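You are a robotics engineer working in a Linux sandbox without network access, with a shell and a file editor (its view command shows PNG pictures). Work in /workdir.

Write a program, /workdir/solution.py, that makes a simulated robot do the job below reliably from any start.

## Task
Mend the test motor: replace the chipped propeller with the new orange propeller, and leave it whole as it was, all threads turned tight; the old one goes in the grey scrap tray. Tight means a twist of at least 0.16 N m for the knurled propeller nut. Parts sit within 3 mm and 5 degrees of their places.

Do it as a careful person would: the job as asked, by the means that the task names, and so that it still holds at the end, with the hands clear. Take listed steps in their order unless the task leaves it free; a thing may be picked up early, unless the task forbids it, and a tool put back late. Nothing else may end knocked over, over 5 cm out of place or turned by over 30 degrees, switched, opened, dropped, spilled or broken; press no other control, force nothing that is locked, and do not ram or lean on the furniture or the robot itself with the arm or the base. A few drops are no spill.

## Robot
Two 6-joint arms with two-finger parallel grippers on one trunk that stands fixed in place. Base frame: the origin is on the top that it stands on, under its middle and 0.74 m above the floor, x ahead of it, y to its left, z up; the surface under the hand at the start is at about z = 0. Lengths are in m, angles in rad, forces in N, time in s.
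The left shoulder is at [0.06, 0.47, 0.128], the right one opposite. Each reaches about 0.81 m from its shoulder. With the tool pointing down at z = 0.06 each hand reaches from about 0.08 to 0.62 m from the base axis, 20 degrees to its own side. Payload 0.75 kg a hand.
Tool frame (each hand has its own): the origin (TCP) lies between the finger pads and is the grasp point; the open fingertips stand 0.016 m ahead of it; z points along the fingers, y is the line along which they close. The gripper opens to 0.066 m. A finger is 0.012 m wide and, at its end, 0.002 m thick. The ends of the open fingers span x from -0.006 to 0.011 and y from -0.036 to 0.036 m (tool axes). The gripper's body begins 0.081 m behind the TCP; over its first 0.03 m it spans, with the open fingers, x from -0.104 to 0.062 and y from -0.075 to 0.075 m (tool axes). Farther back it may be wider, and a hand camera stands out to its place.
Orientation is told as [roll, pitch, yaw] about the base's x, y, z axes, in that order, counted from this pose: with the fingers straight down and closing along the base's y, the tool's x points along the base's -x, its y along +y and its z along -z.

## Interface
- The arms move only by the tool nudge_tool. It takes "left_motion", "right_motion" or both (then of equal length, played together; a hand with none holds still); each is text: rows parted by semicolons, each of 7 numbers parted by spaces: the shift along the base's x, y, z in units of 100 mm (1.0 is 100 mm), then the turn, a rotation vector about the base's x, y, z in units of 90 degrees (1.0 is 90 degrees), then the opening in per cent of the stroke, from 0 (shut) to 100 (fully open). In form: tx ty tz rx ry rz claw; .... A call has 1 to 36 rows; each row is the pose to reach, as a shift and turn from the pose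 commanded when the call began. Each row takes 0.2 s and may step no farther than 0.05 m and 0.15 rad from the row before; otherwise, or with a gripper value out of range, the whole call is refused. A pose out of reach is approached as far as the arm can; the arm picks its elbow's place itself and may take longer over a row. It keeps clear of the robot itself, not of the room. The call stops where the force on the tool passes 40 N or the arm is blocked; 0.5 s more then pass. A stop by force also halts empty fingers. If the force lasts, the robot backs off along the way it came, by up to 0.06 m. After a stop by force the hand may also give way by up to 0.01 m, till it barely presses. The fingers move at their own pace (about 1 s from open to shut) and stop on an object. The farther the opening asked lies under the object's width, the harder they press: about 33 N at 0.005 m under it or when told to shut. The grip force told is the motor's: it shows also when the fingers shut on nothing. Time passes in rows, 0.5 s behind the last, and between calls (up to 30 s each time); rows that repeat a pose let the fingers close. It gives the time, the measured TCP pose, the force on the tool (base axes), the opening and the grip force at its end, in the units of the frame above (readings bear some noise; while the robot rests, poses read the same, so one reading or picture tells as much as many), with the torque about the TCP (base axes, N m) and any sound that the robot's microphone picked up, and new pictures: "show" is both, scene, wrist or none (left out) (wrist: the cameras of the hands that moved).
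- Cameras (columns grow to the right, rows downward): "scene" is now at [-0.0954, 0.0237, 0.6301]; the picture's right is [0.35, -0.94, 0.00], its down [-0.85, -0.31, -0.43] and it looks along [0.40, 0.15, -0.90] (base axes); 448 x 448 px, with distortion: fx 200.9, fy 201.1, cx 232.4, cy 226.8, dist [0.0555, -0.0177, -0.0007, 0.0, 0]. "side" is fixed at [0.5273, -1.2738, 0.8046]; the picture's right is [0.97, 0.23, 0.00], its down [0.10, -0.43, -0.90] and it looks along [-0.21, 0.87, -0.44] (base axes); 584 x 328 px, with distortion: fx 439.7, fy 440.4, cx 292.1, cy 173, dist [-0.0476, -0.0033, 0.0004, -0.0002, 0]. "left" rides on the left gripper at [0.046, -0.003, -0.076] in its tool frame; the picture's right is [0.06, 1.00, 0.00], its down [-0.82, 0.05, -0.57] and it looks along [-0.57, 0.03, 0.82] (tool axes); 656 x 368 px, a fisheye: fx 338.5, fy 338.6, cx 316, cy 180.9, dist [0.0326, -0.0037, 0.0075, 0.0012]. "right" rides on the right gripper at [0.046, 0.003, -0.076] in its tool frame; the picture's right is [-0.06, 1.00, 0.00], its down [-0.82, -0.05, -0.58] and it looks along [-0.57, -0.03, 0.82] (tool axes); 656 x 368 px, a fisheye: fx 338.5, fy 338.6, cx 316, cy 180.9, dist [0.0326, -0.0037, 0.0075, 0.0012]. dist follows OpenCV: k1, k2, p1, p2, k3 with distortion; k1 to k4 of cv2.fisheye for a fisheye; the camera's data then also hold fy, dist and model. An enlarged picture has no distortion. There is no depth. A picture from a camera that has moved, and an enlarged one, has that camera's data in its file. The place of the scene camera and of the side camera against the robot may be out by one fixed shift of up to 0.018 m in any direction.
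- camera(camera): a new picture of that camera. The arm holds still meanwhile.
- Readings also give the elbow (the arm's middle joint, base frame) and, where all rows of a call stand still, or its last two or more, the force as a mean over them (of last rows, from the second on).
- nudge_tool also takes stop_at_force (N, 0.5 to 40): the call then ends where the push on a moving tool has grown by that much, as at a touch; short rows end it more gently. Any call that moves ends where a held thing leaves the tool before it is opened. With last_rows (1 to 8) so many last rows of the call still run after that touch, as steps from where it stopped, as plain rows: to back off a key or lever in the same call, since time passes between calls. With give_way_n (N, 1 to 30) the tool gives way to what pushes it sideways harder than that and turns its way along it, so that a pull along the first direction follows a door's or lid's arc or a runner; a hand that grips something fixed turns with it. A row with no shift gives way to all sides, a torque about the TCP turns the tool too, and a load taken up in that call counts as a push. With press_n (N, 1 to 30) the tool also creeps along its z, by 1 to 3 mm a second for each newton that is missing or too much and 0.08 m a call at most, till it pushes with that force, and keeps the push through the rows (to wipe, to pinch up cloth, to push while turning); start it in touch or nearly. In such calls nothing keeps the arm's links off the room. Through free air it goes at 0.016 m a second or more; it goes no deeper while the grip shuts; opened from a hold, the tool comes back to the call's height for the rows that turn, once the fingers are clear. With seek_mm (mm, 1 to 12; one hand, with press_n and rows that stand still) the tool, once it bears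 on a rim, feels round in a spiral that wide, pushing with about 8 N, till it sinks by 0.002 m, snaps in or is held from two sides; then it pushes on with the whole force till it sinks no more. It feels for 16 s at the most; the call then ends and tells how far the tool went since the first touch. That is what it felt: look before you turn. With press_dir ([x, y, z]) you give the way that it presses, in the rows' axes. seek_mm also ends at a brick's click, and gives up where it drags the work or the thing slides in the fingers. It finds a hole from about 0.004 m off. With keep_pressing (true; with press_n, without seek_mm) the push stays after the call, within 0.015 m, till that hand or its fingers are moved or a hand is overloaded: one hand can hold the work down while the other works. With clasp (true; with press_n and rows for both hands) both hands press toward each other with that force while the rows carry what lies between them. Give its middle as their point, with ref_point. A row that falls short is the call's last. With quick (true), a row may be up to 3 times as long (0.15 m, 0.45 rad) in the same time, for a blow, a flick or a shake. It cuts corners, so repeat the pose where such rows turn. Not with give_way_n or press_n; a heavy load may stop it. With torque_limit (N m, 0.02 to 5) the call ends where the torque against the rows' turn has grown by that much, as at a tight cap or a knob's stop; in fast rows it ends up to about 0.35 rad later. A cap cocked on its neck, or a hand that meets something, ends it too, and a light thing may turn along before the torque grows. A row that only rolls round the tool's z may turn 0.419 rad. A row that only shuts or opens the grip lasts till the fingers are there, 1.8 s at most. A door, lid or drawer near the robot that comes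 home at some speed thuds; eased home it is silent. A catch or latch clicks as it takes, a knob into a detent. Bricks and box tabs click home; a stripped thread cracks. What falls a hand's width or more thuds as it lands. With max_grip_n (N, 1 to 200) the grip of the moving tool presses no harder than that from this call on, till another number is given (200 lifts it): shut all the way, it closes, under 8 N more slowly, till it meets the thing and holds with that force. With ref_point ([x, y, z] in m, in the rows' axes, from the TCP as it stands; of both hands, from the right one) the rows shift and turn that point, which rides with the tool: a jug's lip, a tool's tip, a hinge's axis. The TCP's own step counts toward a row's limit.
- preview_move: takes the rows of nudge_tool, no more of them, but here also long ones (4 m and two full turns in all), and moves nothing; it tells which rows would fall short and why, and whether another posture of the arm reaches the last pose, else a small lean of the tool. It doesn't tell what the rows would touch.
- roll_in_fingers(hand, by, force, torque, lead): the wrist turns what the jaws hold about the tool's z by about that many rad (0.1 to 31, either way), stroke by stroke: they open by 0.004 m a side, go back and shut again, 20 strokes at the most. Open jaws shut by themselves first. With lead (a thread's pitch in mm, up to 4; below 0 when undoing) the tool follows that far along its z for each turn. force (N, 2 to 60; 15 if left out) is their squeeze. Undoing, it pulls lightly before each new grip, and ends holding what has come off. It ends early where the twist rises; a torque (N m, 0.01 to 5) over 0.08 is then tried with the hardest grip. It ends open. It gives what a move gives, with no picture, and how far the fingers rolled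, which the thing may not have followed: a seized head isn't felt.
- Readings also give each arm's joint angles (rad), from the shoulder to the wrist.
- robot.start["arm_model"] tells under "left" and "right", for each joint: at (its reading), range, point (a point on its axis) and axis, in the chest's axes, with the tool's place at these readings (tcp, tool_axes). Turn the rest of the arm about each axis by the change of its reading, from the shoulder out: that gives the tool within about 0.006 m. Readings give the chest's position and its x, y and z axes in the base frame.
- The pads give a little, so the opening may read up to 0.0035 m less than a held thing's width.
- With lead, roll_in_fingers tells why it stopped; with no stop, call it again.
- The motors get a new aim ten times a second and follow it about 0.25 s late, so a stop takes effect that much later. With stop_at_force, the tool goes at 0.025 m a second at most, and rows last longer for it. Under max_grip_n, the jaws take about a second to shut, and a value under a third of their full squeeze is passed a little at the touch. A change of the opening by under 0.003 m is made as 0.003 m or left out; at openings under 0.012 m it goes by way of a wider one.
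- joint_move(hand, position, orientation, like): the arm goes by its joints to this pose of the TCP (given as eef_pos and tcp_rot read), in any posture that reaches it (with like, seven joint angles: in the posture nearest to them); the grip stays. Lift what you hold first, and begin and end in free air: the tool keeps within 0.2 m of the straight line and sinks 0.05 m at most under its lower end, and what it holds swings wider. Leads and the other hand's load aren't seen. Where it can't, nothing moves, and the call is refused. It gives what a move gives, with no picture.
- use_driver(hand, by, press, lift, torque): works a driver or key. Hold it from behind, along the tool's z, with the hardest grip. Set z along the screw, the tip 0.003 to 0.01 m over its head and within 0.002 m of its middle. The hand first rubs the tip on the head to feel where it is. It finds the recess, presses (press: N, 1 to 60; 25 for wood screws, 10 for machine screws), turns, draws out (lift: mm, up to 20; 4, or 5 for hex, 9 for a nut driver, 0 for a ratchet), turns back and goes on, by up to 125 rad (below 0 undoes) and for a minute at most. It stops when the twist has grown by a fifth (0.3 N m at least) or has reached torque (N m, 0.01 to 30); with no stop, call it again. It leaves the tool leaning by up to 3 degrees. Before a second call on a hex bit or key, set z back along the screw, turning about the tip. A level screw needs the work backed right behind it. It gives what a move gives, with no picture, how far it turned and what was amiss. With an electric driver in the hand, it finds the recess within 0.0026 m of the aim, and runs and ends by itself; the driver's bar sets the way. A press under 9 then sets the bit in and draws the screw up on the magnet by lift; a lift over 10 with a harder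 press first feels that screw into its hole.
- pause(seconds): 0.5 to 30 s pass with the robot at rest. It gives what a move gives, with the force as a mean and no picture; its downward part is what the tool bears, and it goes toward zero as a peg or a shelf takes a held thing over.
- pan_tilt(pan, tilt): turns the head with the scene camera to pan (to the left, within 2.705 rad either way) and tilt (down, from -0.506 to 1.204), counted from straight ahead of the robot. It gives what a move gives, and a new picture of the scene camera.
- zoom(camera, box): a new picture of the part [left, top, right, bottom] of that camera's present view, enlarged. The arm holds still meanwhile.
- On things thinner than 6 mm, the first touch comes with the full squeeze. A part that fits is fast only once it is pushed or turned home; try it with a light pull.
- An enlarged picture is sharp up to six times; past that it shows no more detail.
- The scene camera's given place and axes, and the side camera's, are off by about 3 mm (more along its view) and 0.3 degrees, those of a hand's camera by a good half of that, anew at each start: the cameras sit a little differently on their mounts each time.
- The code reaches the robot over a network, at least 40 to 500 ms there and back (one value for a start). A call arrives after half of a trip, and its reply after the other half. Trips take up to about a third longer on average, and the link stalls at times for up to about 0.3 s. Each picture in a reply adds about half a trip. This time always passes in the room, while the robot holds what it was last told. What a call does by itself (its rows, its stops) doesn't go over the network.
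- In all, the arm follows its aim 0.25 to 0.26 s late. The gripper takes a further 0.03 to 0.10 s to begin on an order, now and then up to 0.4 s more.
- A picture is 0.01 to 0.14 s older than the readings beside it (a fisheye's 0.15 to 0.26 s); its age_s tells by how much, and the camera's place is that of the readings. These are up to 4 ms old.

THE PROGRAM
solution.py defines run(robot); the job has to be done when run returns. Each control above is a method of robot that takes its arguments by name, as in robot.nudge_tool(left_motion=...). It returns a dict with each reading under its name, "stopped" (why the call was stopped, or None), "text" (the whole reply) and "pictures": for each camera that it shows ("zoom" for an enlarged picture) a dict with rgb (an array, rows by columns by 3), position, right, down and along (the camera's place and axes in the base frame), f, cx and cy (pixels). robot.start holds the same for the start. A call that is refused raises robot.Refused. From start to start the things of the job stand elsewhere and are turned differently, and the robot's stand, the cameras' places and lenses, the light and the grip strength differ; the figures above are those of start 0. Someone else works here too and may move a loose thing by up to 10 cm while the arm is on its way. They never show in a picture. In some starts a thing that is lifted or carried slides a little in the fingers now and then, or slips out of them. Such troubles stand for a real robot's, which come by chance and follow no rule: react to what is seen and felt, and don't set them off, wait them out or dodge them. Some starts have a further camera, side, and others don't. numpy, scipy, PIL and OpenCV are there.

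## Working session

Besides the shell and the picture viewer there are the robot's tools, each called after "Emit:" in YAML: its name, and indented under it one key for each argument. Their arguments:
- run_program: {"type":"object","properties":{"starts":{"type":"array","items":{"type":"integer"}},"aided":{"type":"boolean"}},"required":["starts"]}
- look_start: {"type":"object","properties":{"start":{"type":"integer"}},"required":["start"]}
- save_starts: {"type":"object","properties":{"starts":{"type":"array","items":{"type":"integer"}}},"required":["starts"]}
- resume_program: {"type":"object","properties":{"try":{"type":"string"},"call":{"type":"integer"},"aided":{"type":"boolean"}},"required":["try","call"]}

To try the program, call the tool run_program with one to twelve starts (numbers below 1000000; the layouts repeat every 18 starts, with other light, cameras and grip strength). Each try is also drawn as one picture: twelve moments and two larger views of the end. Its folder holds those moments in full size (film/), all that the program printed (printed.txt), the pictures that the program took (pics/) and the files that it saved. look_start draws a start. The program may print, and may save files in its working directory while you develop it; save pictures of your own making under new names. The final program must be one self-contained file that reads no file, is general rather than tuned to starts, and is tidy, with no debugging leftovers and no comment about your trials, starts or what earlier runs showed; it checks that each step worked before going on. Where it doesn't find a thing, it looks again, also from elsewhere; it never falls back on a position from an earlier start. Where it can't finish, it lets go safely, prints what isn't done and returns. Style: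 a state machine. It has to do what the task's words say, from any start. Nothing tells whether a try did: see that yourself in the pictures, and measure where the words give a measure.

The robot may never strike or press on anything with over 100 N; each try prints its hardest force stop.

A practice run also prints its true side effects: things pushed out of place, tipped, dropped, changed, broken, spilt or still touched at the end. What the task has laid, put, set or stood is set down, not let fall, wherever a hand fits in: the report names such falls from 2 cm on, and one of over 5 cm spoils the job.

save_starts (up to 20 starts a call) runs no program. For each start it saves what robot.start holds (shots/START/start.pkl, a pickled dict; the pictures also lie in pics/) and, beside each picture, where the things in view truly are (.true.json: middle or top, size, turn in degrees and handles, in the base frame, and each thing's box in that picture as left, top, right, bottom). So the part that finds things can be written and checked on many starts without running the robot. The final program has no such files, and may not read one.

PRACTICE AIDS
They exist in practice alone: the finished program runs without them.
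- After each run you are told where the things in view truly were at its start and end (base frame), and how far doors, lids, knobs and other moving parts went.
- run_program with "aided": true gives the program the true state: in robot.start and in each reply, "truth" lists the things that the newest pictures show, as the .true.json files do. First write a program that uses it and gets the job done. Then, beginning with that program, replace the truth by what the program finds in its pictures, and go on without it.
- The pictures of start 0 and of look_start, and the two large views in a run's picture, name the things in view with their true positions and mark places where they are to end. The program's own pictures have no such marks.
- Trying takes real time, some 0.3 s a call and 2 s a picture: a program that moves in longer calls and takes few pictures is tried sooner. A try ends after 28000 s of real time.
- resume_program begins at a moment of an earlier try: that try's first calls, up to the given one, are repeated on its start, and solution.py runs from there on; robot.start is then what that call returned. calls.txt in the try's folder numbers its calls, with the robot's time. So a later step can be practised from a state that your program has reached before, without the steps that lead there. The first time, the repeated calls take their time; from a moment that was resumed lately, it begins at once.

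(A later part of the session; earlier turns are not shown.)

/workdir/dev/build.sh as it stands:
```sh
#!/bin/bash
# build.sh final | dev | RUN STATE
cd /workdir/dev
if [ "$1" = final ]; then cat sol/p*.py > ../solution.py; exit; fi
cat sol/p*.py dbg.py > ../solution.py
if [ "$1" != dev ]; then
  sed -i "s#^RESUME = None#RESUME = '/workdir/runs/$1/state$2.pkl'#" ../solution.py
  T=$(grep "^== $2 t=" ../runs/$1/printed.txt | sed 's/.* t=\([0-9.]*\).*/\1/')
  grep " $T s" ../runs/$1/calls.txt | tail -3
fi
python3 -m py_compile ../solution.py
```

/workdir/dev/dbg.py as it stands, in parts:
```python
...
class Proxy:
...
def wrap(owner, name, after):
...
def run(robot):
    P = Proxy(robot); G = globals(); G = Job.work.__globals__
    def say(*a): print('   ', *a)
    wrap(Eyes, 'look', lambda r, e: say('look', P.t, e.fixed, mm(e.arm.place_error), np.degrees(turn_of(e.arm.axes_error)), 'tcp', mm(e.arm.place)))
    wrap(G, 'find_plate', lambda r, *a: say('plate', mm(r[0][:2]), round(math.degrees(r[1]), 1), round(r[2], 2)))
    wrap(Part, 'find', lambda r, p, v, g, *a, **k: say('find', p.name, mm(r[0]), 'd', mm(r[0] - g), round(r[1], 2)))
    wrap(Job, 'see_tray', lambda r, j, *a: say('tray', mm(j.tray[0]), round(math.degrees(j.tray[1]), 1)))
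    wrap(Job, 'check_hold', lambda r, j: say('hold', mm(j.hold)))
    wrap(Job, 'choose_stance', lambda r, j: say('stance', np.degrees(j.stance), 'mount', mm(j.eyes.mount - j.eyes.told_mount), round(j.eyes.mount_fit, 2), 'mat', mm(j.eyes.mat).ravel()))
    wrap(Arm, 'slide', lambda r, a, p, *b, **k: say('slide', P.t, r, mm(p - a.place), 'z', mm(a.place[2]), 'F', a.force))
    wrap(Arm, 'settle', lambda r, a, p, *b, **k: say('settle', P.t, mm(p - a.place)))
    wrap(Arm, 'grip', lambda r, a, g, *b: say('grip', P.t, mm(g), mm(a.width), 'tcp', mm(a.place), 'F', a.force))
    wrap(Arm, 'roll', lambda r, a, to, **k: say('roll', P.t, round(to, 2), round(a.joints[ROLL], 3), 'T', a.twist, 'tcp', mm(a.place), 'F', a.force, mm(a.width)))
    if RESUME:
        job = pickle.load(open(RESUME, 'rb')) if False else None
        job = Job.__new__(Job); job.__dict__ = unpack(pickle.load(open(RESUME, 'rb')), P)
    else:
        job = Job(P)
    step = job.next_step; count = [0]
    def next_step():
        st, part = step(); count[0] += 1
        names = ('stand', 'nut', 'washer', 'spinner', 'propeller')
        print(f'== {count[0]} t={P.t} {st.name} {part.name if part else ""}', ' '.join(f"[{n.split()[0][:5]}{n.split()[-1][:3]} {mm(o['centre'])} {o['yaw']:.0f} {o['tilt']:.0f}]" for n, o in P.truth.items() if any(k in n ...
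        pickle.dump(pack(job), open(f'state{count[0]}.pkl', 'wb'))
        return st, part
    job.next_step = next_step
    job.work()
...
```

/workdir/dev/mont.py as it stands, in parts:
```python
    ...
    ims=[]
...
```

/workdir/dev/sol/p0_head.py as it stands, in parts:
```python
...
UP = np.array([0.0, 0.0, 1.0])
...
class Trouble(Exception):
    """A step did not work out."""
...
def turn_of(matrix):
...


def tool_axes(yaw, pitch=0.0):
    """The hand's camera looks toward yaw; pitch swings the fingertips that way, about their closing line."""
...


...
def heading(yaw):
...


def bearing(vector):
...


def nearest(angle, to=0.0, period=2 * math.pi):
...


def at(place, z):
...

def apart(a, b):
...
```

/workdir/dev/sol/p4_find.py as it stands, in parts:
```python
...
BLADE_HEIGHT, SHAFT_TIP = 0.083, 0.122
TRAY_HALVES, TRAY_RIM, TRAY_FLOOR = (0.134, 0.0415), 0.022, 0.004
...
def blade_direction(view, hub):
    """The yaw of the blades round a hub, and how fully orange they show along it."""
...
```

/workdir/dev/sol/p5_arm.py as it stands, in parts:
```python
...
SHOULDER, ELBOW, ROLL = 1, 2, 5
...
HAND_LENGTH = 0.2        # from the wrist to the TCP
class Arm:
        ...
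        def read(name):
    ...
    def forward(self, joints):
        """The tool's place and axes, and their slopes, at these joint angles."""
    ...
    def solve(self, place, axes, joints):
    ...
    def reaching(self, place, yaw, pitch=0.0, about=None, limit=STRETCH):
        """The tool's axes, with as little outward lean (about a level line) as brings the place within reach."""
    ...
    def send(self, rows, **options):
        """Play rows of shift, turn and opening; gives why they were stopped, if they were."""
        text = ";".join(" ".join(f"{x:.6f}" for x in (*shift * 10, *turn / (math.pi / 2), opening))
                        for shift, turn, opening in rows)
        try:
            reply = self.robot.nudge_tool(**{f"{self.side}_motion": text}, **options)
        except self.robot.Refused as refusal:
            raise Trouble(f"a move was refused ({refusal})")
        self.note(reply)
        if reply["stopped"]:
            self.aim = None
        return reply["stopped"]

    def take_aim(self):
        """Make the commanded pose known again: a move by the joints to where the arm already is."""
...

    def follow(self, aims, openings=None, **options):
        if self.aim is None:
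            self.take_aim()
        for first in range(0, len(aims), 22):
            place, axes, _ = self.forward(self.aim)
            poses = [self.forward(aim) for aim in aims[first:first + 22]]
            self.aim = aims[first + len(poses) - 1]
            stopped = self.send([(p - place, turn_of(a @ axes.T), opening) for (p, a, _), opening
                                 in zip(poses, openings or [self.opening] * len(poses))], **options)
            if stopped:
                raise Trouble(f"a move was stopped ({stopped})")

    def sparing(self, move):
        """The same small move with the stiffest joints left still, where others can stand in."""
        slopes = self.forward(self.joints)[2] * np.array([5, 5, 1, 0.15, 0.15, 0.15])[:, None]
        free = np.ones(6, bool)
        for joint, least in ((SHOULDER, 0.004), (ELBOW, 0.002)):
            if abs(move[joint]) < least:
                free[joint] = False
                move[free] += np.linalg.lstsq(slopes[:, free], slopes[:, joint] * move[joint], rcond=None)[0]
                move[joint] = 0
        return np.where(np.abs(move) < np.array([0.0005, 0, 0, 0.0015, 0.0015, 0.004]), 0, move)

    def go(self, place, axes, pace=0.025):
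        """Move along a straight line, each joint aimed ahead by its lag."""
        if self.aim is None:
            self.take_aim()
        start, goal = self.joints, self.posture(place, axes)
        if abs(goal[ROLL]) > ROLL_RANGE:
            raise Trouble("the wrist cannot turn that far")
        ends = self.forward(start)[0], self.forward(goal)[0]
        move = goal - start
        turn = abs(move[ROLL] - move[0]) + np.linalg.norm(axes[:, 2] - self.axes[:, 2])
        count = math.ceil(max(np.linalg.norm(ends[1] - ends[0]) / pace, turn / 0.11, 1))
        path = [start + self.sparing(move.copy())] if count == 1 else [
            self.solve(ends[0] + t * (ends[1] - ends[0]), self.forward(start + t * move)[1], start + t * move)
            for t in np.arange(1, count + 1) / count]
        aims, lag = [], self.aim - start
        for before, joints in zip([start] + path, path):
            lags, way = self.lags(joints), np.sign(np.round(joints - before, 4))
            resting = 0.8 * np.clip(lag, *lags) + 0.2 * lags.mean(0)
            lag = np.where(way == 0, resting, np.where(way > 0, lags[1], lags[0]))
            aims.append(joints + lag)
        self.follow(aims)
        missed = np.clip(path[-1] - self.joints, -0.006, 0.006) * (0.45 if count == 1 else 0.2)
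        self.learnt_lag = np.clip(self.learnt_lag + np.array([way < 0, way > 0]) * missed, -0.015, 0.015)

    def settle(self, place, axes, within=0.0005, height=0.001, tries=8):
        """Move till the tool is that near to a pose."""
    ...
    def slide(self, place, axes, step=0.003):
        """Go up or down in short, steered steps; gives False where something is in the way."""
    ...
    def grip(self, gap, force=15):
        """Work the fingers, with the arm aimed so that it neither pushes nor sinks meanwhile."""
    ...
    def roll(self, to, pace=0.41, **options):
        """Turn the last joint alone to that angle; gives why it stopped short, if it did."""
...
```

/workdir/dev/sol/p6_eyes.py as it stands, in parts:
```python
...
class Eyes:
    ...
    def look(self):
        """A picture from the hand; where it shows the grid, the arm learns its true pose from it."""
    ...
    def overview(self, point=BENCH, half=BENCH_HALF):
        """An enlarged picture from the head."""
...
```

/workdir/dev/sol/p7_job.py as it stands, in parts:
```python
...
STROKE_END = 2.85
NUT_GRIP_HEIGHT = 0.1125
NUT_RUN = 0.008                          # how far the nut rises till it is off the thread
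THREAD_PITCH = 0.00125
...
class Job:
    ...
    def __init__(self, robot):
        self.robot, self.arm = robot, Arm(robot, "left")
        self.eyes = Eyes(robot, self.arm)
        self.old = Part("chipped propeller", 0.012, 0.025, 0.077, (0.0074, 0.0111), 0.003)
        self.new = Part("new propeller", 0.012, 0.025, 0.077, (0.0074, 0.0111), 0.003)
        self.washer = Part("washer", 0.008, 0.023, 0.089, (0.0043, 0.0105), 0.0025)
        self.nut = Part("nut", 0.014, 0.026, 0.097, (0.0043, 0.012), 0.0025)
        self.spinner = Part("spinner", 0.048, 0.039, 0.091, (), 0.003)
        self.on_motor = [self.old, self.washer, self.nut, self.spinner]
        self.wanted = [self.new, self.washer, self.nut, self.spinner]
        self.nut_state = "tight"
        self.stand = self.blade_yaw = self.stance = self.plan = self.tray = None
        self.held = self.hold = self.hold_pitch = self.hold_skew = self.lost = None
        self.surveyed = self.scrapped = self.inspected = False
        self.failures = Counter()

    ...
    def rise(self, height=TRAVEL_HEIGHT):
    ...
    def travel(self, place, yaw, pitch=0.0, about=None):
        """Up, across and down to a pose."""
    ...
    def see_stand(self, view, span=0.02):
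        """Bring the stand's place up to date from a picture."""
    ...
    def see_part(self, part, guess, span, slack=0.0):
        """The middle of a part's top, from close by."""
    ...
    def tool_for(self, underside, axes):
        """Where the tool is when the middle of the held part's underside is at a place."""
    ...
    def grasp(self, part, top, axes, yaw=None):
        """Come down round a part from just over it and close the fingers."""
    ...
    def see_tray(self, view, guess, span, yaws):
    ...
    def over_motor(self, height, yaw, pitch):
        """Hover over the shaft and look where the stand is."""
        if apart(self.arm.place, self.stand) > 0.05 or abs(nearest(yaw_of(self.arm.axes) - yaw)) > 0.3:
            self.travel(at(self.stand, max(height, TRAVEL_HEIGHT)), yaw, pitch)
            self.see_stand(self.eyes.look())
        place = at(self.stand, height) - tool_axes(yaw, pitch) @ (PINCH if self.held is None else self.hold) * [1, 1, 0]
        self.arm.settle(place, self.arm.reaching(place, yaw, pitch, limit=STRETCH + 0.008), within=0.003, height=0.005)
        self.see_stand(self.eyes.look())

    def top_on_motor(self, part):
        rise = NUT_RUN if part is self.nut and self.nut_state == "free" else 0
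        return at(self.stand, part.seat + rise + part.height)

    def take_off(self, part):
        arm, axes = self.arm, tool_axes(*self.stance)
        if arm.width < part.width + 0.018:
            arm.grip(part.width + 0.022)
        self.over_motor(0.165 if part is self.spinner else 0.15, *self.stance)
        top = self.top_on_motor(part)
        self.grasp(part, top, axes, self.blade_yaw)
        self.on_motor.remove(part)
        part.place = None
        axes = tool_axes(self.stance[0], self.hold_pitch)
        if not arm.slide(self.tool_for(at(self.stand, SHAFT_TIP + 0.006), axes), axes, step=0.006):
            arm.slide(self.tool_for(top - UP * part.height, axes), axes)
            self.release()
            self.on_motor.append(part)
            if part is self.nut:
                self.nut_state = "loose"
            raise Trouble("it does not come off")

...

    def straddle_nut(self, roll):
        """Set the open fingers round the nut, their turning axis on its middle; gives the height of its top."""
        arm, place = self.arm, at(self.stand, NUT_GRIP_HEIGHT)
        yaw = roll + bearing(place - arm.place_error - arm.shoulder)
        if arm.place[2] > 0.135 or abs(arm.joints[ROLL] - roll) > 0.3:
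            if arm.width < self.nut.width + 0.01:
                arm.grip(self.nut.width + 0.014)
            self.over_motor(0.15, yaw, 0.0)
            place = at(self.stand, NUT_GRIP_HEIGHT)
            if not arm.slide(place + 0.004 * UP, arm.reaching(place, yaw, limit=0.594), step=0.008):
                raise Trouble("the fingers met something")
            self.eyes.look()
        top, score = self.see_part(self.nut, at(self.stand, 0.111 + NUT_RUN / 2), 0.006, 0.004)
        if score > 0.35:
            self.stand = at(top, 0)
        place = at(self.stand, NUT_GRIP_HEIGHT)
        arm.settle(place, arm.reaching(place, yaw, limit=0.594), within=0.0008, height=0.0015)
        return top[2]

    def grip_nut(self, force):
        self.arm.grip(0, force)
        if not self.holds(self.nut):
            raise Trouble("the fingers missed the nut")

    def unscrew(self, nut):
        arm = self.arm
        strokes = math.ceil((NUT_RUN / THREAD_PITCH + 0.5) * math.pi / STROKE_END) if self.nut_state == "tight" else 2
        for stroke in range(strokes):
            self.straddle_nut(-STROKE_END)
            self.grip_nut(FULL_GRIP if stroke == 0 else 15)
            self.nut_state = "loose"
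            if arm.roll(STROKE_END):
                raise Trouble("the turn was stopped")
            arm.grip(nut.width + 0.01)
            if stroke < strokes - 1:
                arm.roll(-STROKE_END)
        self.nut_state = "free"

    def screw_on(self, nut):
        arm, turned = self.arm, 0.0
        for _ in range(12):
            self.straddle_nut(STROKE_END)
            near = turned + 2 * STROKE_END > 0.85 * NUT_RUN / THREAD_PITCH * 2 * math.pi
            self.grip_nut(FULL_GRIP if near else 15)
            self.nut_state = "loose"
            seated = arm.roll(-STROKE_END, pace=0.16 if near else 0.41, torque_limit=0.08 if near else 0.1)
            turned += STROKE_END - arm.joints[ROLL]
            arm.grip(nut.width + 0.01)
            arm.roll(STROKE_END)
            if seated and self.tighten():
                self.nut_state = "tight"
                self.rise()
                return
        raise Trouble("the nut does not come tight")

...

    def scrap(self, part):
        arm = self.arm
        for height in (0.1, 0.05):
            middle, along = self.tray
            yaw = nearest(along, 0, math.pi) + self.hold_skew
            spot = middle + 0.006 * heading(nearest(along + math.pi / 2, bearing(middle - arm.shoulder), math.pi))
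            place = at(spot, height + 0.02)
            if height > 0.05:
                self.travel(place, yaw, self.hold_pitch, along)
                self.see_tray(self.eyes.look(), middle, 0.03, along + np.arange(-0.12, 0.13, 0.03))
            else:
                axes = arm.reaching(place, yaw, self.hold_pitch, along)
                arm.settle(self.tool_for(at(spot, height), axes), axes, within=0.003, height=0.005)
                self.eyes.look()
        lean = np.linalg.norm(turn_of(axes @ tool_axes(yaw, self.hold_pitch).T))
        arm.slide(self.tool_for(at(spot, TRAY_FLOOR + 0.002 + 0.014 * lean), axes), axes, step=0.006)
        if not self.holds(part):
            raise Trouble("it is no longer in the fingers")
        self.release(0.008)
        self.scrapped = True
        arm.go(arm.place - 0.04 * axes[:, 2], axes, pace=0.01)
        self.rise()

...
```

```bash
cd /workdir/runs/033_start0; cut -c1-200 printed.txt | head -230
```

```text
== 1 t=0.0 SURVEY  
    grip 7.3 66.0 66.0 tcp [303.9 287.9 282.7] F [-0.3 -0.7 -1. ]
    plate [330.2  85.4] 50.5 0.44
    plate [339.7  78.5] 50.4 0.49
    stance [50.4  0. ] mount [ 1.8 -0.1 -2.9] 0.85 mat [ 172. -178.  517.  368.]
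    look 16.0 True [16.8  2.   1.1] [-0.3  3.4  3. ] tcp [322.6  66.1 203.3]
    plate [341.5  79.6] 50.5 0.53
    stance [50.5  0. ] mount [ 1.8 -0.1 -3. ] 0.92 mat [ 175. -178.  517.  368.]
    tray [ 235.2 -122.7   22. ] 175.8
    find new propeller [310.8 354.1  12. ] d [-1.2 -1.9 -0. ] 0.97
== 2 t=16.0 TAKE_OFF spinner [motorsta [325.  84.  61.] -130 0] [orangpro [293. 359.   6.] -160 0] [whitecon [325.  84. 115.] -130 0] [chipppro [331.  92.  83.] -130 0]
    settle 21.3 [ 0.7 -1.2  0.8]
    look 21.3 True [16.3  0.8 -0.3] [-0.6  3.4  3.7] tcp [342.2  81.9 162.8]
    plate [341.6  79.6] 50.6 0.47
    settle 23.0 [ 0.4 -0.8 -0.5]
    slide 29.8 True [-0.6  0.1  0.9] z 112.5 F [ 1.5 -2.1  3.9]
    settle 30.7 [-0.5  0.1 -0.8]
      SOUND 33.5 heard: pop
    grip 33.5 0.0 38.1 tcp [344.4  81.8 113.2] F [-3.8  5.5 -0.4]
    slide 39.3 True [ 0.8 -0.9 -0.2] z 150.4 F [ 0.1  0.1 -5.2]
== 3 t=39.3 SET_ASIDE spinner [motorsta [325.  84.  61.] -130 0] [orangpro [293. 359.   6.] -160 0] [whitecon [323.  85. 152.] -130 0] [chipppro [331.  92.  83.] -130 0]
    look 45.0 True [15.2  0.8  1. ] [-0.6  3.2  5.2] tcp [273.8 222.6  98.5]
    look 47.3 True [16.1  2.3  0.8] [-0.5  2.8  5.7] tcp [275.8 224.6  46.4]
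    look 47.3 True [16.4  2.2  0.4] [-0.5  2.8  5.7] tcp [276.1 224.5  46. ]
    find spinner [272.  225.3  69.8] d [-0.1  0.5 -2.3] 0.86
    hold [  4.    0.4 -23.9]
    slide 50.5 True [-0.2  0.6  0.8] z 29.4 F [0.  0.  3.9]
    slide 53.4 True [-0.6  0.2 -0.3] z 25.0 F [ 1.6 -0.2  2. ]
    grip 54.8 55.0 54.4 tcp [275.  223.   24.8] F [-1.2  1.3 -1.5]
== 4 t=57.8 UNSCREW nut [motorsta [325.  84.  61.] -130 0] [orangpro [293. 359.   6.] -160 0] [whitecon [253. 231.  24.] 162 0] [chipppro [331.  92.  83.] -130 0]
    look 66.2 True [17.9  1.7 -0.1] [-0.7  3.5  3.5] tcp [342.7  78.4 186.4]
    plate [341.6  78.9] 50.7 0.42
    settle 68.5 [ 0.3 -0.8  0.2]
    look 68.5 True [18.   1.7  0.2] [-0.5  3.5  3.9] tcp [339.   81.6 150.1]
    plate [341.6  78.8] 50.7 0.36
    slide 74.0 True [-0.2  0.4 -0.3] z 116.8 F [ 0.6 -1.1  5. ]
    look 74.0 True [18.3  2.6  0.3] [-0.6  3.4  4.3] tcp [342.1  79.3 116.9]
    find nut [341.   79.2 111.3] d [-0.5  0.4 -3.7] 0.78
    settle 76.0 [-0.8 -0.1  0.6]
    grip 77.6 0.0 24.9 tcp [343.1  79.3 111. ] F [ 3.7 -3.9  1.5]
    roll 81.2 2.85 2.83 T -0.06 tcp [342.9  79.1 111.9] F [ 1.6 -2.1  0.5] 24.1
    grip 82.5 36.0 36.3 tcp [342.7  78.8 112. ] F [-2.7  4.1 -2.4]
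    roll 86.1 -2.85 -2.837 T -0.01 tcp [342.1  78.6 112.1] F [-1.5  2.1 -1.7] 36.3
    find nut [341.1  79.2 112.4] d [ 0.1  0.  -2.6] 0.8
    settle 87.5 [-0.  -0.3  0.2]
    grip 89.2 0.0 24.8 tcp [342.2  80.3 112.5] F [ 2.3 -3.3  0.7]
    roll 92.8 2.85 2.836 T -0.03 tcp [342.4  80.8 113.1] F [ 0.4  3.1 -0.2] 24.8
    grip 94.2 36.0 35.7 tcp [341.7  80.2 113.5] F [ 1.4 -2.3 -0.9]
    roll 97.7 -2.85 -2.836 T -0.03 tcp [341.8  79.9 113.4] F [-0.6  1.5 -1.2] 35.7
    find nut [340.8  79.2 113.6] d [-0.2 -0.  -1.4] 0.7
    settle 101.1 [ 0.1 -0.3  1.2]
    grip 103.0 0.0 24.8 tcp [341.8  80.6 110.5] F [-2.8  5.8 -0.9]
    roll 106.6 2.85 2.833 T -0.09 tcp [342.5  80.5 111.3] F [-0.4  0.8 -0.2] 24.6
    grip 107.9 36.0 35.5 tcp [342.5  80.4 111.5] F [-2.6  3.6 -3.2]
    roll 111.5 -2.85 -2.836 T 0.0 tcp [342.1  79.8 111.8] F [-0.5  1.2 -0.4] 35.5
    find nut [341.1  79.1 114.8] d [ 0.2 -0.1 -0.2] 0.66
    settle 115.8 [-0.3 -0.2  0.4]
    grip 117.6 0.0 24.8 tcp [342.5  79.7 112.5] F [ 2.6 -4.5  2.8]
    roll 121.2 2.85 2.841 T 0.01 tcp [342.6  79.8 113.3] F [ 3.1 -3.4  1. ] 24.6
    grip 122.5 36.0 35.5 tcp [342.6  79.8 113.4] F [ 0.4  0.  -0.3]
    roll 126.1 -2.85 -2.842 T -0.04 tcp [342.   79.1 113.6] F [ 0.1  0.1 -0.9] 35.5
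    find nut [341.1  79.3 115.9] d [-0.   0.2  0.9] 0.68
    settle 127.5 [0.3 0.1 0.7]
    grip 129.3 0.0 24.8 tcp [342.4  80.  111.1] F [-1.   1.8 -1.1]
    roll 133.4 2.85 2.843 T -0.06 tcp [342.6  79.9 111. ] F [-0.7  2.4 -1.6] 22.9
    grip 134.8 36.0 36.0 tcp [342.9  79.2 110.9] F [ 2.7 -4.3  0.4]
    roll 138.5 -2.85 -2.845 T 0.04 tcp [342.6  79.4 111.7] F [-0.5  0.2 -1.1] 36.0
    find nut [341.   79.3 116.7] d [-0.   0.   1.7] 0.68
    settle 140.0 [0.4 0.1 0.6]
    grip 141.7 0.0 24.8 tcp [342.4  79.9 112.9] F [ 3.6 -4.2  1.3]
    roll 145.3 2.85 2.838 T -0.04 tcp [342.5  80.  113.5] F [ 3.2 -4.1  5.7] 24.8
    grip 146.7 36.0 35.7 tcp [342.5  79.9 113.7] F [-3.1  5.5 -3.3]
    roll 150.4 -2.85 -2.841 T 0.03 tcp [342.1  79.2 114. ] F [ 2.2 -3.   0.7] 35.7
    find nut [341.1  79.2 118.2] d [ 0.  -0.1  3.2] 0.75
    settle 152.7 [0.2 0.3 0.7]
    grip 154.5 0.0 22.9 tcp [342.1  80.3 111.2] F [0.2 2.  0.2]
    roll 158.0 2.85 2.84 T -0.04 tcp [342.5  80.1 111.9] F [-0.8  3.2  0.3] 22.9
    grip 159.4 36.0 35.8 tcp [342.5  80.1 112.1] F [-2.7  4.6 -3.1]
    roll 162.9 -2.85 -2.839 T -0.03 tcp [342.3  80.  113. ] F [-1.6  1.9 -2.7] 35.8
    find nut [340.9  78.9 119.1] d [-0.2 -0.3  4.1] 0.77
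    settle 167.3 [-0.1  0.2  1.2]
    grip 169.2 0.0 22.9 tcp [342.1  79.9 111.4] F [ 3.1 -3.9  0.4]
    roll 173.0 2.85 2.835 T 0.0 tcp [342.4  80.  110.9] F [ 4.7 -6.1  3.1] 22.8
    grip 174.4 36.0 35.8 tcp [342.4  80.1 110.8] F [ 4.  -5.6  2. ]
== 5 t=174.4 TAKE_OFF nut [motorsta [324.  84.  61.] -130 0] [orangpro [293. 359.   6.] -160 0] [whitecon [253. 231.  24.] 162 0] [chipppro [330.  92.  83.] -120 0] [knurlnut [324.  84. 112.] -33 0] [
    grip 175.7 48.0 47.9 tcp [342.4  80.2 110.8] F [-1.4  1.4 -2. ]
    look 180.3 True [16.6  0.8  0.1] [-0.6  3.4  3.4] tcp [338.   76.  182.6]
    plate [341.4  79.6] 50.6 0.47
    settle 182.7 [ 0.3 -0.9  1.4]
    look 182.7 True [17.   1.   0.3] [-0.6  3.4  3.9] tcp [343.4  83.  148.8]
    plate [341.5  79.3] 50.5 0.45
    settle 184.4 [-0.  -0.6  1.2]
    slide 187.5 True [0.1 0.3 0. ] z 126.9 F [ 0.3 -1.3  3.7]
    settle 188.5 [-0.7 -0.   0.2]
    grip 190.5 0.0 25.0 tcp [344.2  81.8 124.6] F [ 0.7 -0.2  0.3]
    slide 195.5 True [-0.6 -1.2  0.3] z 147.3 F [-0.9  1.  -5.3]
== 6 t=195.5 SET_ASIDE nut [motorsta [324.  84.  61.] -130 0] [orangpro [293. 359.   6.] -160 0] [whitecon [253. 231.  24.] 162 0] [chipppro [330.  92.  83.] -120 0] [knurlnut [324.  85. 135.] -33 0] 
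    look 207.4 True [16.7  0.6  1.7] [-1.7  3.   4.8] tcp [397.2 229.1  96.7]
    look 209.6 True [17.2  1.5  1.7] [-1.5  2.8  5.3] tcp [397.9 230.2  44.9]
    find nut [400.9 229.3  38.6] d [-0.7 -1.  -0.7] 0.9
    hold [3.  1.  6.3]
    slide 214.6 True [ 0.8 -0.4  2. ] z 24.3 F [ 3.  -3.1  2.3]
    slide 217.5 True [ 1.  -0.4  1. ] z 19.8 F [ 4.3 -3.2 10.4]
    grip 218.9 42.0 42.0 tcp [394.4 231.5  19.7] F [-1.1  1.4 -0.9]
== 7 t=222.0 TAKE_OFF washer [motorsta [324.  84.  61.] -130 0] [orangpro [293. 359.   6.] -160 0] [whitecon [253. 231.  24.] 162 0] [chipppro [330.  92.  83.] -120 0] [knurlnut [383. 236.   7.] 97 0]
    look 231.0 True [16.6  1.   0.3] [-0.6  3.3  3.3] tcp [341.8  79.7 186.3]
    plate [341.6  79.6] 50.7 0.44
    settle 233.3 [ 0.2 -0.7  1.5]
    look 233.3 True [17.   1.2 -0. ] [-0.6  3.4  3.8] tcp [343.6  82.8 148.2]
    plate [341.5  79.3] 50.4 0.43
    settle 233.3 [-0.2 -1.2  0. ]
    slide 239.9 True [-0.  -0.3  0.5] z 110.4 F [ 1.4 -2.4  2.8]
    settle 240.9 [0.3 0.4 0.3]
    grip 242.8 0.0 22.1 tcp [343.5  80.7 109.6] F [-2.2  2.3 -0.6]
    slide 250.7 True [ 0.7 -0.4 -0.3] z 148.9 F [-0.3  0.  -5. ]
== 8 t=250.7 SET_ASIDE washer [motorsta [324.  84.  61.] -130 0] [orangpro [293. 359.   6.] -160 0] [whitecon [253. 231.  24.] 162 0] [chipppro [330.  92.  83.] -120 0] [knurlnut [383. 236.   7.] 97 0
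    look 261.7 True [15.7  0.2  0.6] [-1.7  3.   5.1] tcp [331.  266.6  96. ]
    look 263.9 True [16.1  1.3  0.9] [-1.3  2.8  5.7] tcp [331.7 269.3  43.2]
    find washer [333.7 270.6  30. ] d [ 0.4 -0.5 -0.6] 0.92
    hold [ 2.2  0.7 13.2]
    slide 266.9 True [-0.5 -0.4  0.3] z 26.9 F [ 0.6 -0.8  5.5]
    slide 268.9 True [-0.1  0.2 -0.3] z 22.0 F [1.6 0.5 4.7]
    grip 270.2 39.0 38.7 tcp [331.7 267.8  21.3] F [ 0.6 -0.1 -2.7]
== 9 t=273.2 TAKE_OFF chipped propeller [motorsta [324.  84.  61.] -130 0] [orangpro [293. 359.   6.] -160 0] [whitecon [253. 231.  24.] 162 0] [chipppro [330.  92.  83.] -120 0] [knurlnut [383. 236. 
    grip 274.6 47.0 46.6 tcp [329.3 265.9 185.3] F [ 4.7 -3.9  3.1]
    look 282.1 True [16.5  1.1  0.3] [-0.6  3.4  3.3] tcp [341.3  78.  184.4]
    plate [341.3  79.3] 50.3 0.45
    settle 284.5 [-1.  -1.1 -0.7]
    look 284.5 True [16.7  1.1  0.8] [-0.7  3.4  3.8] tcp [344.4  82.7 151.2]
    plate [341.4  79.4] 50.5 0.44
    settle 286.2 [-0.3 -0.4  0.8]
    slide 293.1 True [-1.3 -0.3  0.3] z 99.1 F [-1.9  0.6  2.8]
    settle 294.1 [ 0.2 -0.4 -0.2]
    grip 296.2 0.0 23.6 tcp [343.7  82.2  97.8] F [-1.7  3.4  0.2]
    slide 305.1 True [ 0.3 -0.2  0.3] z 148.5 F [ 1.6 -0.5 -5.6]
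== 10 t=305.1 SCRAP chipped propeller [motorsta [324.  84.  61.] -130 0] [orangpro [293. 359.   6.] -160 0] [whitecon [253. 231.  24.] 162 0] [chipppro [328.  92. 134.] -118 0] [knurlnut [383. 236.   
    look 311.5 True [21.4  3.7 -1.8] [0.6 4.  2.9] tcp [ 238.3 -127.5  120.6]
SCRAP (chipped propeller): the tray does not show
== 11 t=313.9 SCRAP chipped propeller [motorsta [324.  84.  61.] -130 0] [orangpro [293. 359.   6.] -160 0] [whitecon [253. 231.  24.] 162 0] [chipppro [ 226. -128.  171.] -173 24] [knurlnut [383. 236
SCRAP (chipped propeller): a move was refused (row 1 steps farther than a row can; nothing moved)
== 12 t=315.1 SCRAP chipped propeller [motorsta [324.  84.  61.] -130 0] [orangpro [293. 359.   6.] -160 0] [whitecon [253. 231.  24.] 162 0] [chipppro [ 220. -130.  175.] -175 26] [knurlnut [383. 236
SCRAP (chipped propeller): a move was refused (row 1 steps farther than a row can; nothing moved)
== 13 t=315.1 SCRAP chipped propeller [motorsta [324.  84.  61.] -130 0] [orangpro [293. 359.   6.] -160 0] [whitecon [253. 231.  24.] 162 0] [chipppro [ 220. -130.  175.] -175 26] [knurlnut [383. 236
    look 318.0 True [21.2  3.4 -2.1] [0.5 4.1 2.8] tcp [ 233.7 -126.6  150.7]
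SCRAP (chipped propeller): the tray does not show
While getting clear: a move was refused (row 1 steps farther than a row can; nothing moved)
== 14 t=320.3 SCRAP chipped propeller [motorsta [324.  84.  61.] -130 0] [orangpro [293. 359.   6.] -160 0] [whitecon [253. 231.  24.] 162 0] [chipppro [ 220. -126.  116.] -174 19] [knurlnut [383. 236
SCRAP (chipped propeller): a move was refused (row 1 steps farther than a row can; nothing moved)
== 15 t=323.8 SCRAP chipped propeller [motorsta [324.  84.  61.] -130 0] [orangpro [293. 359.   6.] -160 0] [whitecon [253. 231.  24.] 162 0] [chipppro [ 217. -132.  111.] -172 20] [knurlnut [383. 236
SCRAP (chipped propeller): a move was refused (row 1 steps farther than a row can; nothing moved)
While getting clear: a move was refused (row 1 steps farther than a row can; nothing moved)
While getting clear: a move was refused (row 1 steps farther than a row can; nothing moved)
While getting clear: a move was refused (row 1 steps farther than a row can; nothing moved)
Not done: the new propeller is not on the motor; the washer is not on the motor; the nut is not on the motor; the spinner is not on the motor; the chipped propeller is not in the tray; the nut is not 
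```

View /workdir/runs/033_start0/film.png

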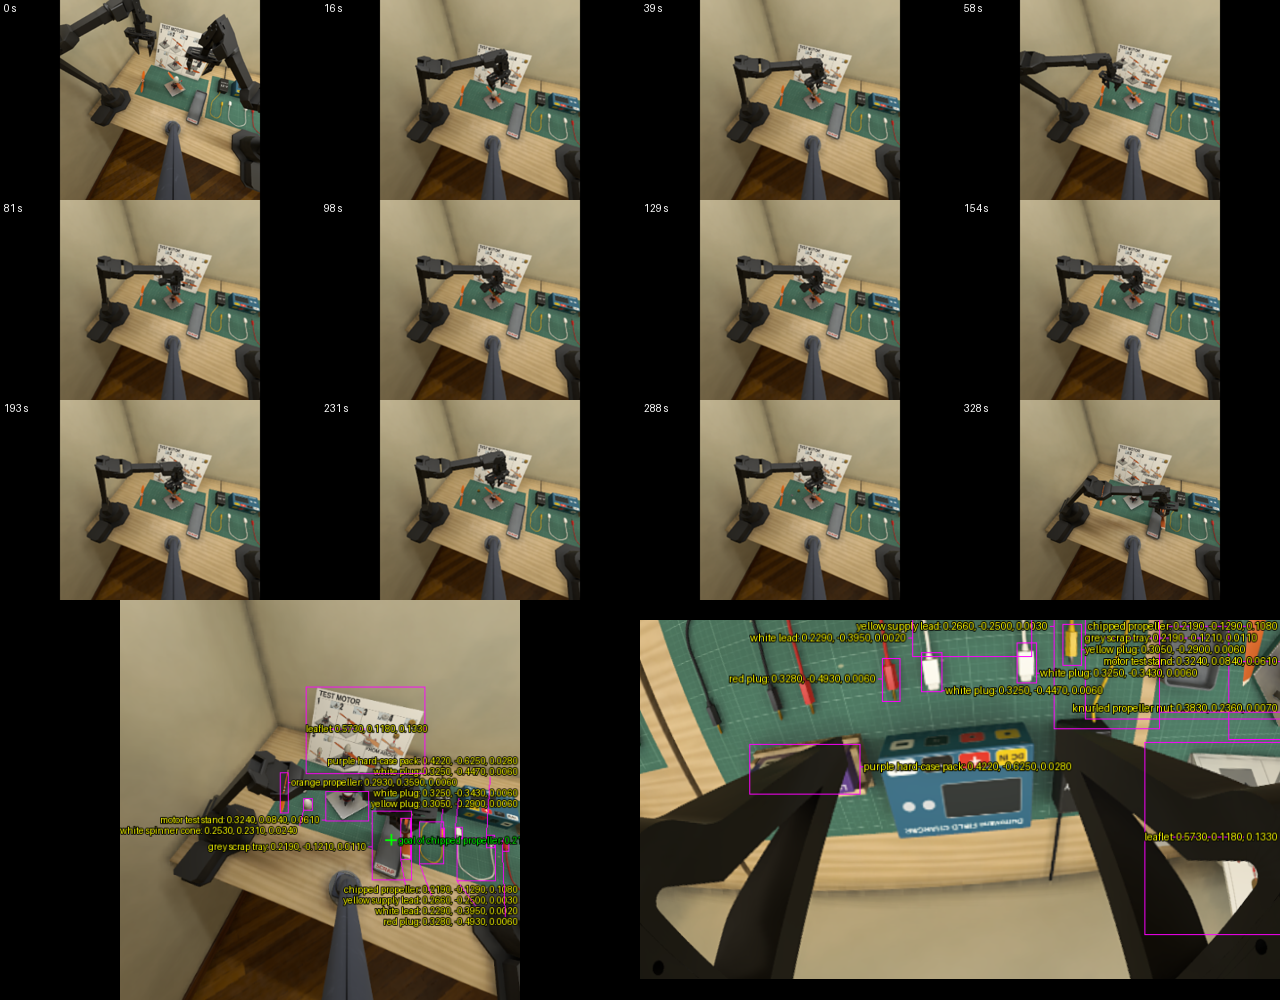

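```bash
cd /workdir/runs/033_start0; ls pics | tail -8; python3 /workdir/dev/mont.py 2 368 $(ls pics/*left.png | tail -3) $(ls pics/*zoom.png | head -1)
```

```text
214_left.json
214_left.png
216_left.json
216_left.png
241_left.json
241_left.png
248_left.json
248_left.png
```

View /workdir/pics/m.png

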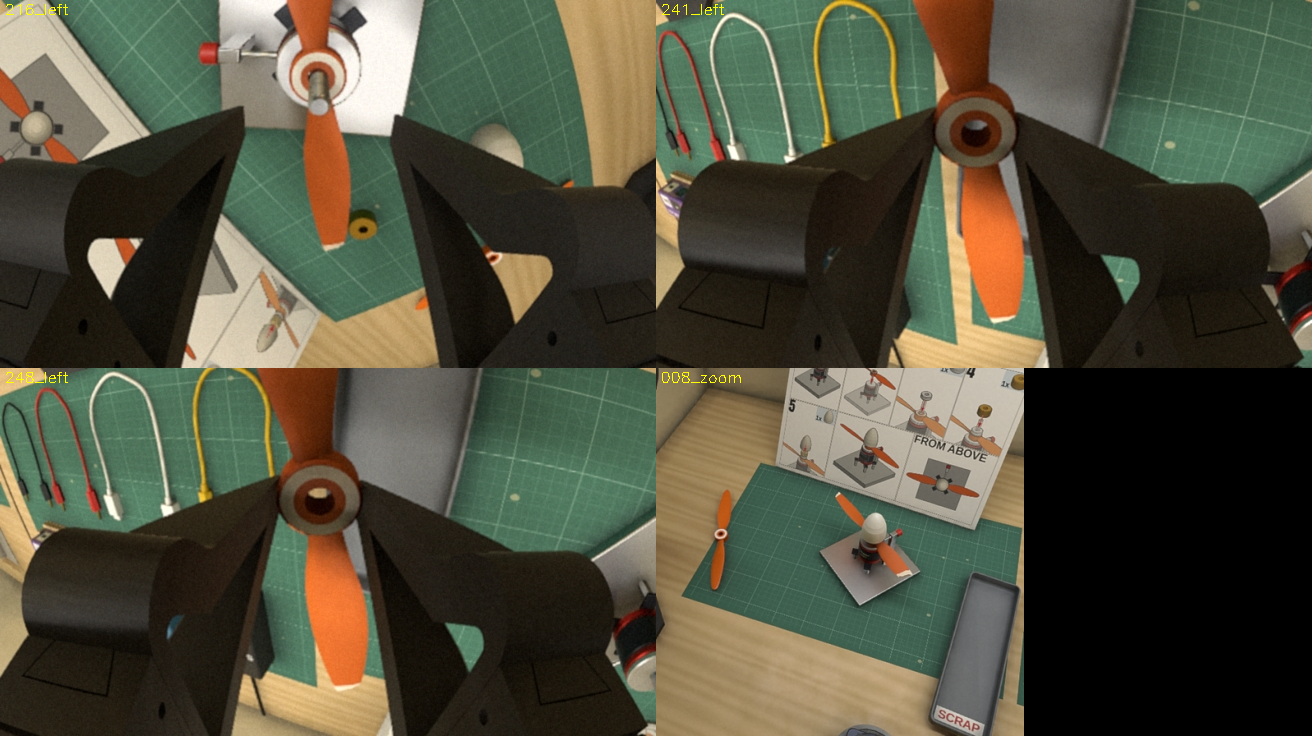

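```bash
cd /workdir/dev; python3 - <<'E'
import re
p='sol/p5_arm.py'; s=open(p).read()
old=s[s.index("    def follow(self"):s.index("    def sparing(")]
new='''    def follow(self, aims, openings=None, **options):
        """Aim the joints at these angles in turn, with rows between them where a step is too long."""
        if self.aim is None:
            self.take_aim()
        steps = []
        for before, aim, opening in zip([self.aim] + aims, aims, openings or [self.opening] * len(aims)):
            motion = self.forward((before + aim) / 2)[2] @ (aim - before)
            count = math.ceil(max(np.linalg.norm(motion[:3]) / 0.045, np.linalg.norm(motion[3:]) / 0.14, 1))
            steps += [(before + (aim - before) * k / count, opening) for k in range(1, count + 1)]
        for first in range(0, len(steps), 22):
            place, axes, _ = self.forward(self.aim)
            poses = [(*self.forward(aim)[:2], opening) for aim, opening in steps[first:first + 22]]
            self.aim = steps[first + len(poses) - 1][0]
            stopped = self.send([(p - place, turn_of(a @ axes.T), opening) for p, a, opening in poses], **options)
            if stopped:
                raise Trouble(f"a move was stopped ({stopped})")

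'''
s=s.replace(old,new)
s=s.replace('''        except self.robot.Refused as refusal:
            raise''','''        except self.robot.Refused as refusal:
            self.aim = None
            raise''')
old=s[s.index("        ends = self.forward(start)[0]"):s.index("        aims, lag = [], self.aim - start")]
new='''        move, path = goal - start, []
        (here, facing, _), (there, to_face, _) = self.forward(start), self.forward(goal)
        turn = abs(move[ROLL] - move[0]) + np.linalg.norm(to_face[:, 2] - facing[:, 2])
        count = math.ceil(max(np.linalg.norm(there - here) / pace, turn / 0.11, 1))
        for t in np.arange(1, count + 1) / count:
            between = self.forward(start + t * move)[1]
            wrist = (1 - t) * (here - HAND_LENGTH * facing[:, 2]) + t * (there - HAND_LENGTH * to_face[:, 2])
            path.append(self.solve(wrist + HAND_LENGTH * between[:, 2], between, start + t * move))
        if count == 1:
            path = [start + self.sparing(move)]
'''
s=s.replace(old,new)
s=s.replace('"""Move along a straight line, each joint aimed ahead by its lag."""','"""Move the wrist along a straight line, each joint aimed ahead by its lag."""')
open(p,'w').write(s)

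p='sol/p7_job.py'; s=open(p).read()
s=s.replace("NUT_GRIP_HEIGHT = 0.1125\n","NUT_GRIP = 0.004                         # the TCP's height over the nut's top while turning it\n")
old=s[s.index("    def straddle_nut("):s.index("    def grip_nut(")]
new='''    def straddle_nut(self, roll):
        """Set the open fingers round the nut, their turning axis on its middle, and note how high it stands."""
        arm, top = self.arm, self.top_on_motor(self.nut)
        yaw = roll + bearing(top - arm.place_error - arm.shoulder)
        if arm.place[2] > 0.135 or abs(arm.joints[ROLL] - roll) > 0.3:
            if arm.width < self.nut.width + 0.01:
                arm.grip(self.nut.width + 0.014)
            self.over_motor(0.15, yaw, 0.0)
            top = self.top_on_motor(self.nut)
            place = top + (NUT_GRIP + 0.002) * UP
            if not arm.slide(place, arm.reaching(place, yaw, limit=0.594), step=0.008):
                raise Trouble("the fingers met something")
            self.eyes.look()
        seen, score = self.see_part(self.nut, top, 0.006, 0.004)
        if score > 0.35:
            self.stand, self.nut_rise = at(seen, 0), self.nut_rise + seen[2] - top[2]
        place = self.top_on_motor(self.nut) + NUT_GRIP * UP
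        arm.settle(place, arm.reaching(place, yaw, limit=0.594), within=0.0008, height=0.0015)

    def turn_nut(self, to, **options):
        before = self.arm.joints[ROLL]
        stopped = self.arm.roll(to, **options)
        self.nut_rise += (self.arm.joints[ROLL] - before) / (2 * math.pi) * THREAD_PITCH
        self.nut_rise = float(np.clip(self.nut_rise, 0, NUT_RUN))
        return stopped

'''
s=s.replace(old,new)
s=s.replace('''        rise = NUT_RUN if part is self.nut and self.nut_state == "free" else 0
        return at(self.stand, part.seat + rise + part.height)''','''        return at(self.stand, part.seat + part.height + self.nut_rise * (part is self.nut))''')
s=s.replace('''        self.nut_state = "tight"
        self.stand =''','''        self.nut_state, self.nut_rise = "tight", 0.0
        self.stand =''')
s=s.replace('''            if arm.roll(STROKE_END):
                raise''','''            if self.turn_nut(STROKE_END):
                raise''')
s=s.replace("seated = arm.roll(-STROKE_END, pace","seated = self.turn_nut(-STROKE_END, pace")
s=s.replace('''        if part is self.nut:
            self.nut_state = "free"
        else:''','''        if part is self.nut:
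            self.nut_state, self.nut_rise = "free", NUT_RUN
        else:''')
s=s.replace('''        self.see_stand(self.eyes.look())

    def top_on_motor''','''        view = self.eyes.look()
        self.see_stand(view)
        return view

    def top_on_motor''')
s=s.replace('''        self.over_motor(0.165 if part is self.spinner else 0.15, *self.stance)
        top = self.top_on_motor(part)
        self.grasp(part, top, axes, self.blade_yaw)''','''        view = self.over_motor(0.165 if part is self.spinner else 0.15, *self.stance)
        top = self.top_on_motor(part)
        self.grasp(part, top, axes, blade_direction(view, at(top, BLADE_HEIGHT))[0])''')
old=s[s.index("    def scrap(self"):s.index("        lean = np.linalg.norm(turn_of(axes @ tool_axes(yaw, self.hold_pitch).T))")]
new='''    def scrap(self, part):
        arm, eyes = self.arm, self.eyes
        self.rise()
        self.see_tray(eyes.overview(self.tray[0], 0.26), self.tray[0], 0.12, np.arange(0, math.pi, 0.04))
        middle, along = self.tray
        yaw = nearest(along, 0, math.pi) + self.hold_skew
        spot = middle + 0.006 * heading(nearest(along + math.pi / 2, bearing(middle - arm.shoulder), math.pi))
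        self.travel(at(spot, 0.1), yaw, self.hold_pitch, along)
        eyes.look()
        axes = arm.reaching(at(spot, 0.065), yaw, self.hold_pitch, along)
        arm.settle(self.tool_for(at(spot, 0.045), axes), axes, within=0.003, height=0.005)
        eyes.look()
        self.see_tray(eyes.overview(middle, 0.2), middle, 0.03, along + np.arange(-0.12, 0.13, 0.03))
        if apart(self.tray[0], middle) > 0.008:
            raise Trouble("the tray has moved")
'''
s=s.replace(old,new)
open(p,'w').write(s)
s=open('dbg.py').read()
s=s.replace("""    wrap(G, 'find_plate',""","""    wrap(G, 'blade_direction', lambda r, *a: say('blades', round(math.degrees(r[0]), 1), round(r[1], 2)))
    wrap(G, 'find_rectangle', lambda r, v, g, sp, h, *a: h is TRAY_HALVES and say('trayshare', round(r[2], 2)))
    wrap(G, 'find_plate',""")
open('dbg.py','w').write(s)
E
./build.sh dev
```

```text
(no output)
```

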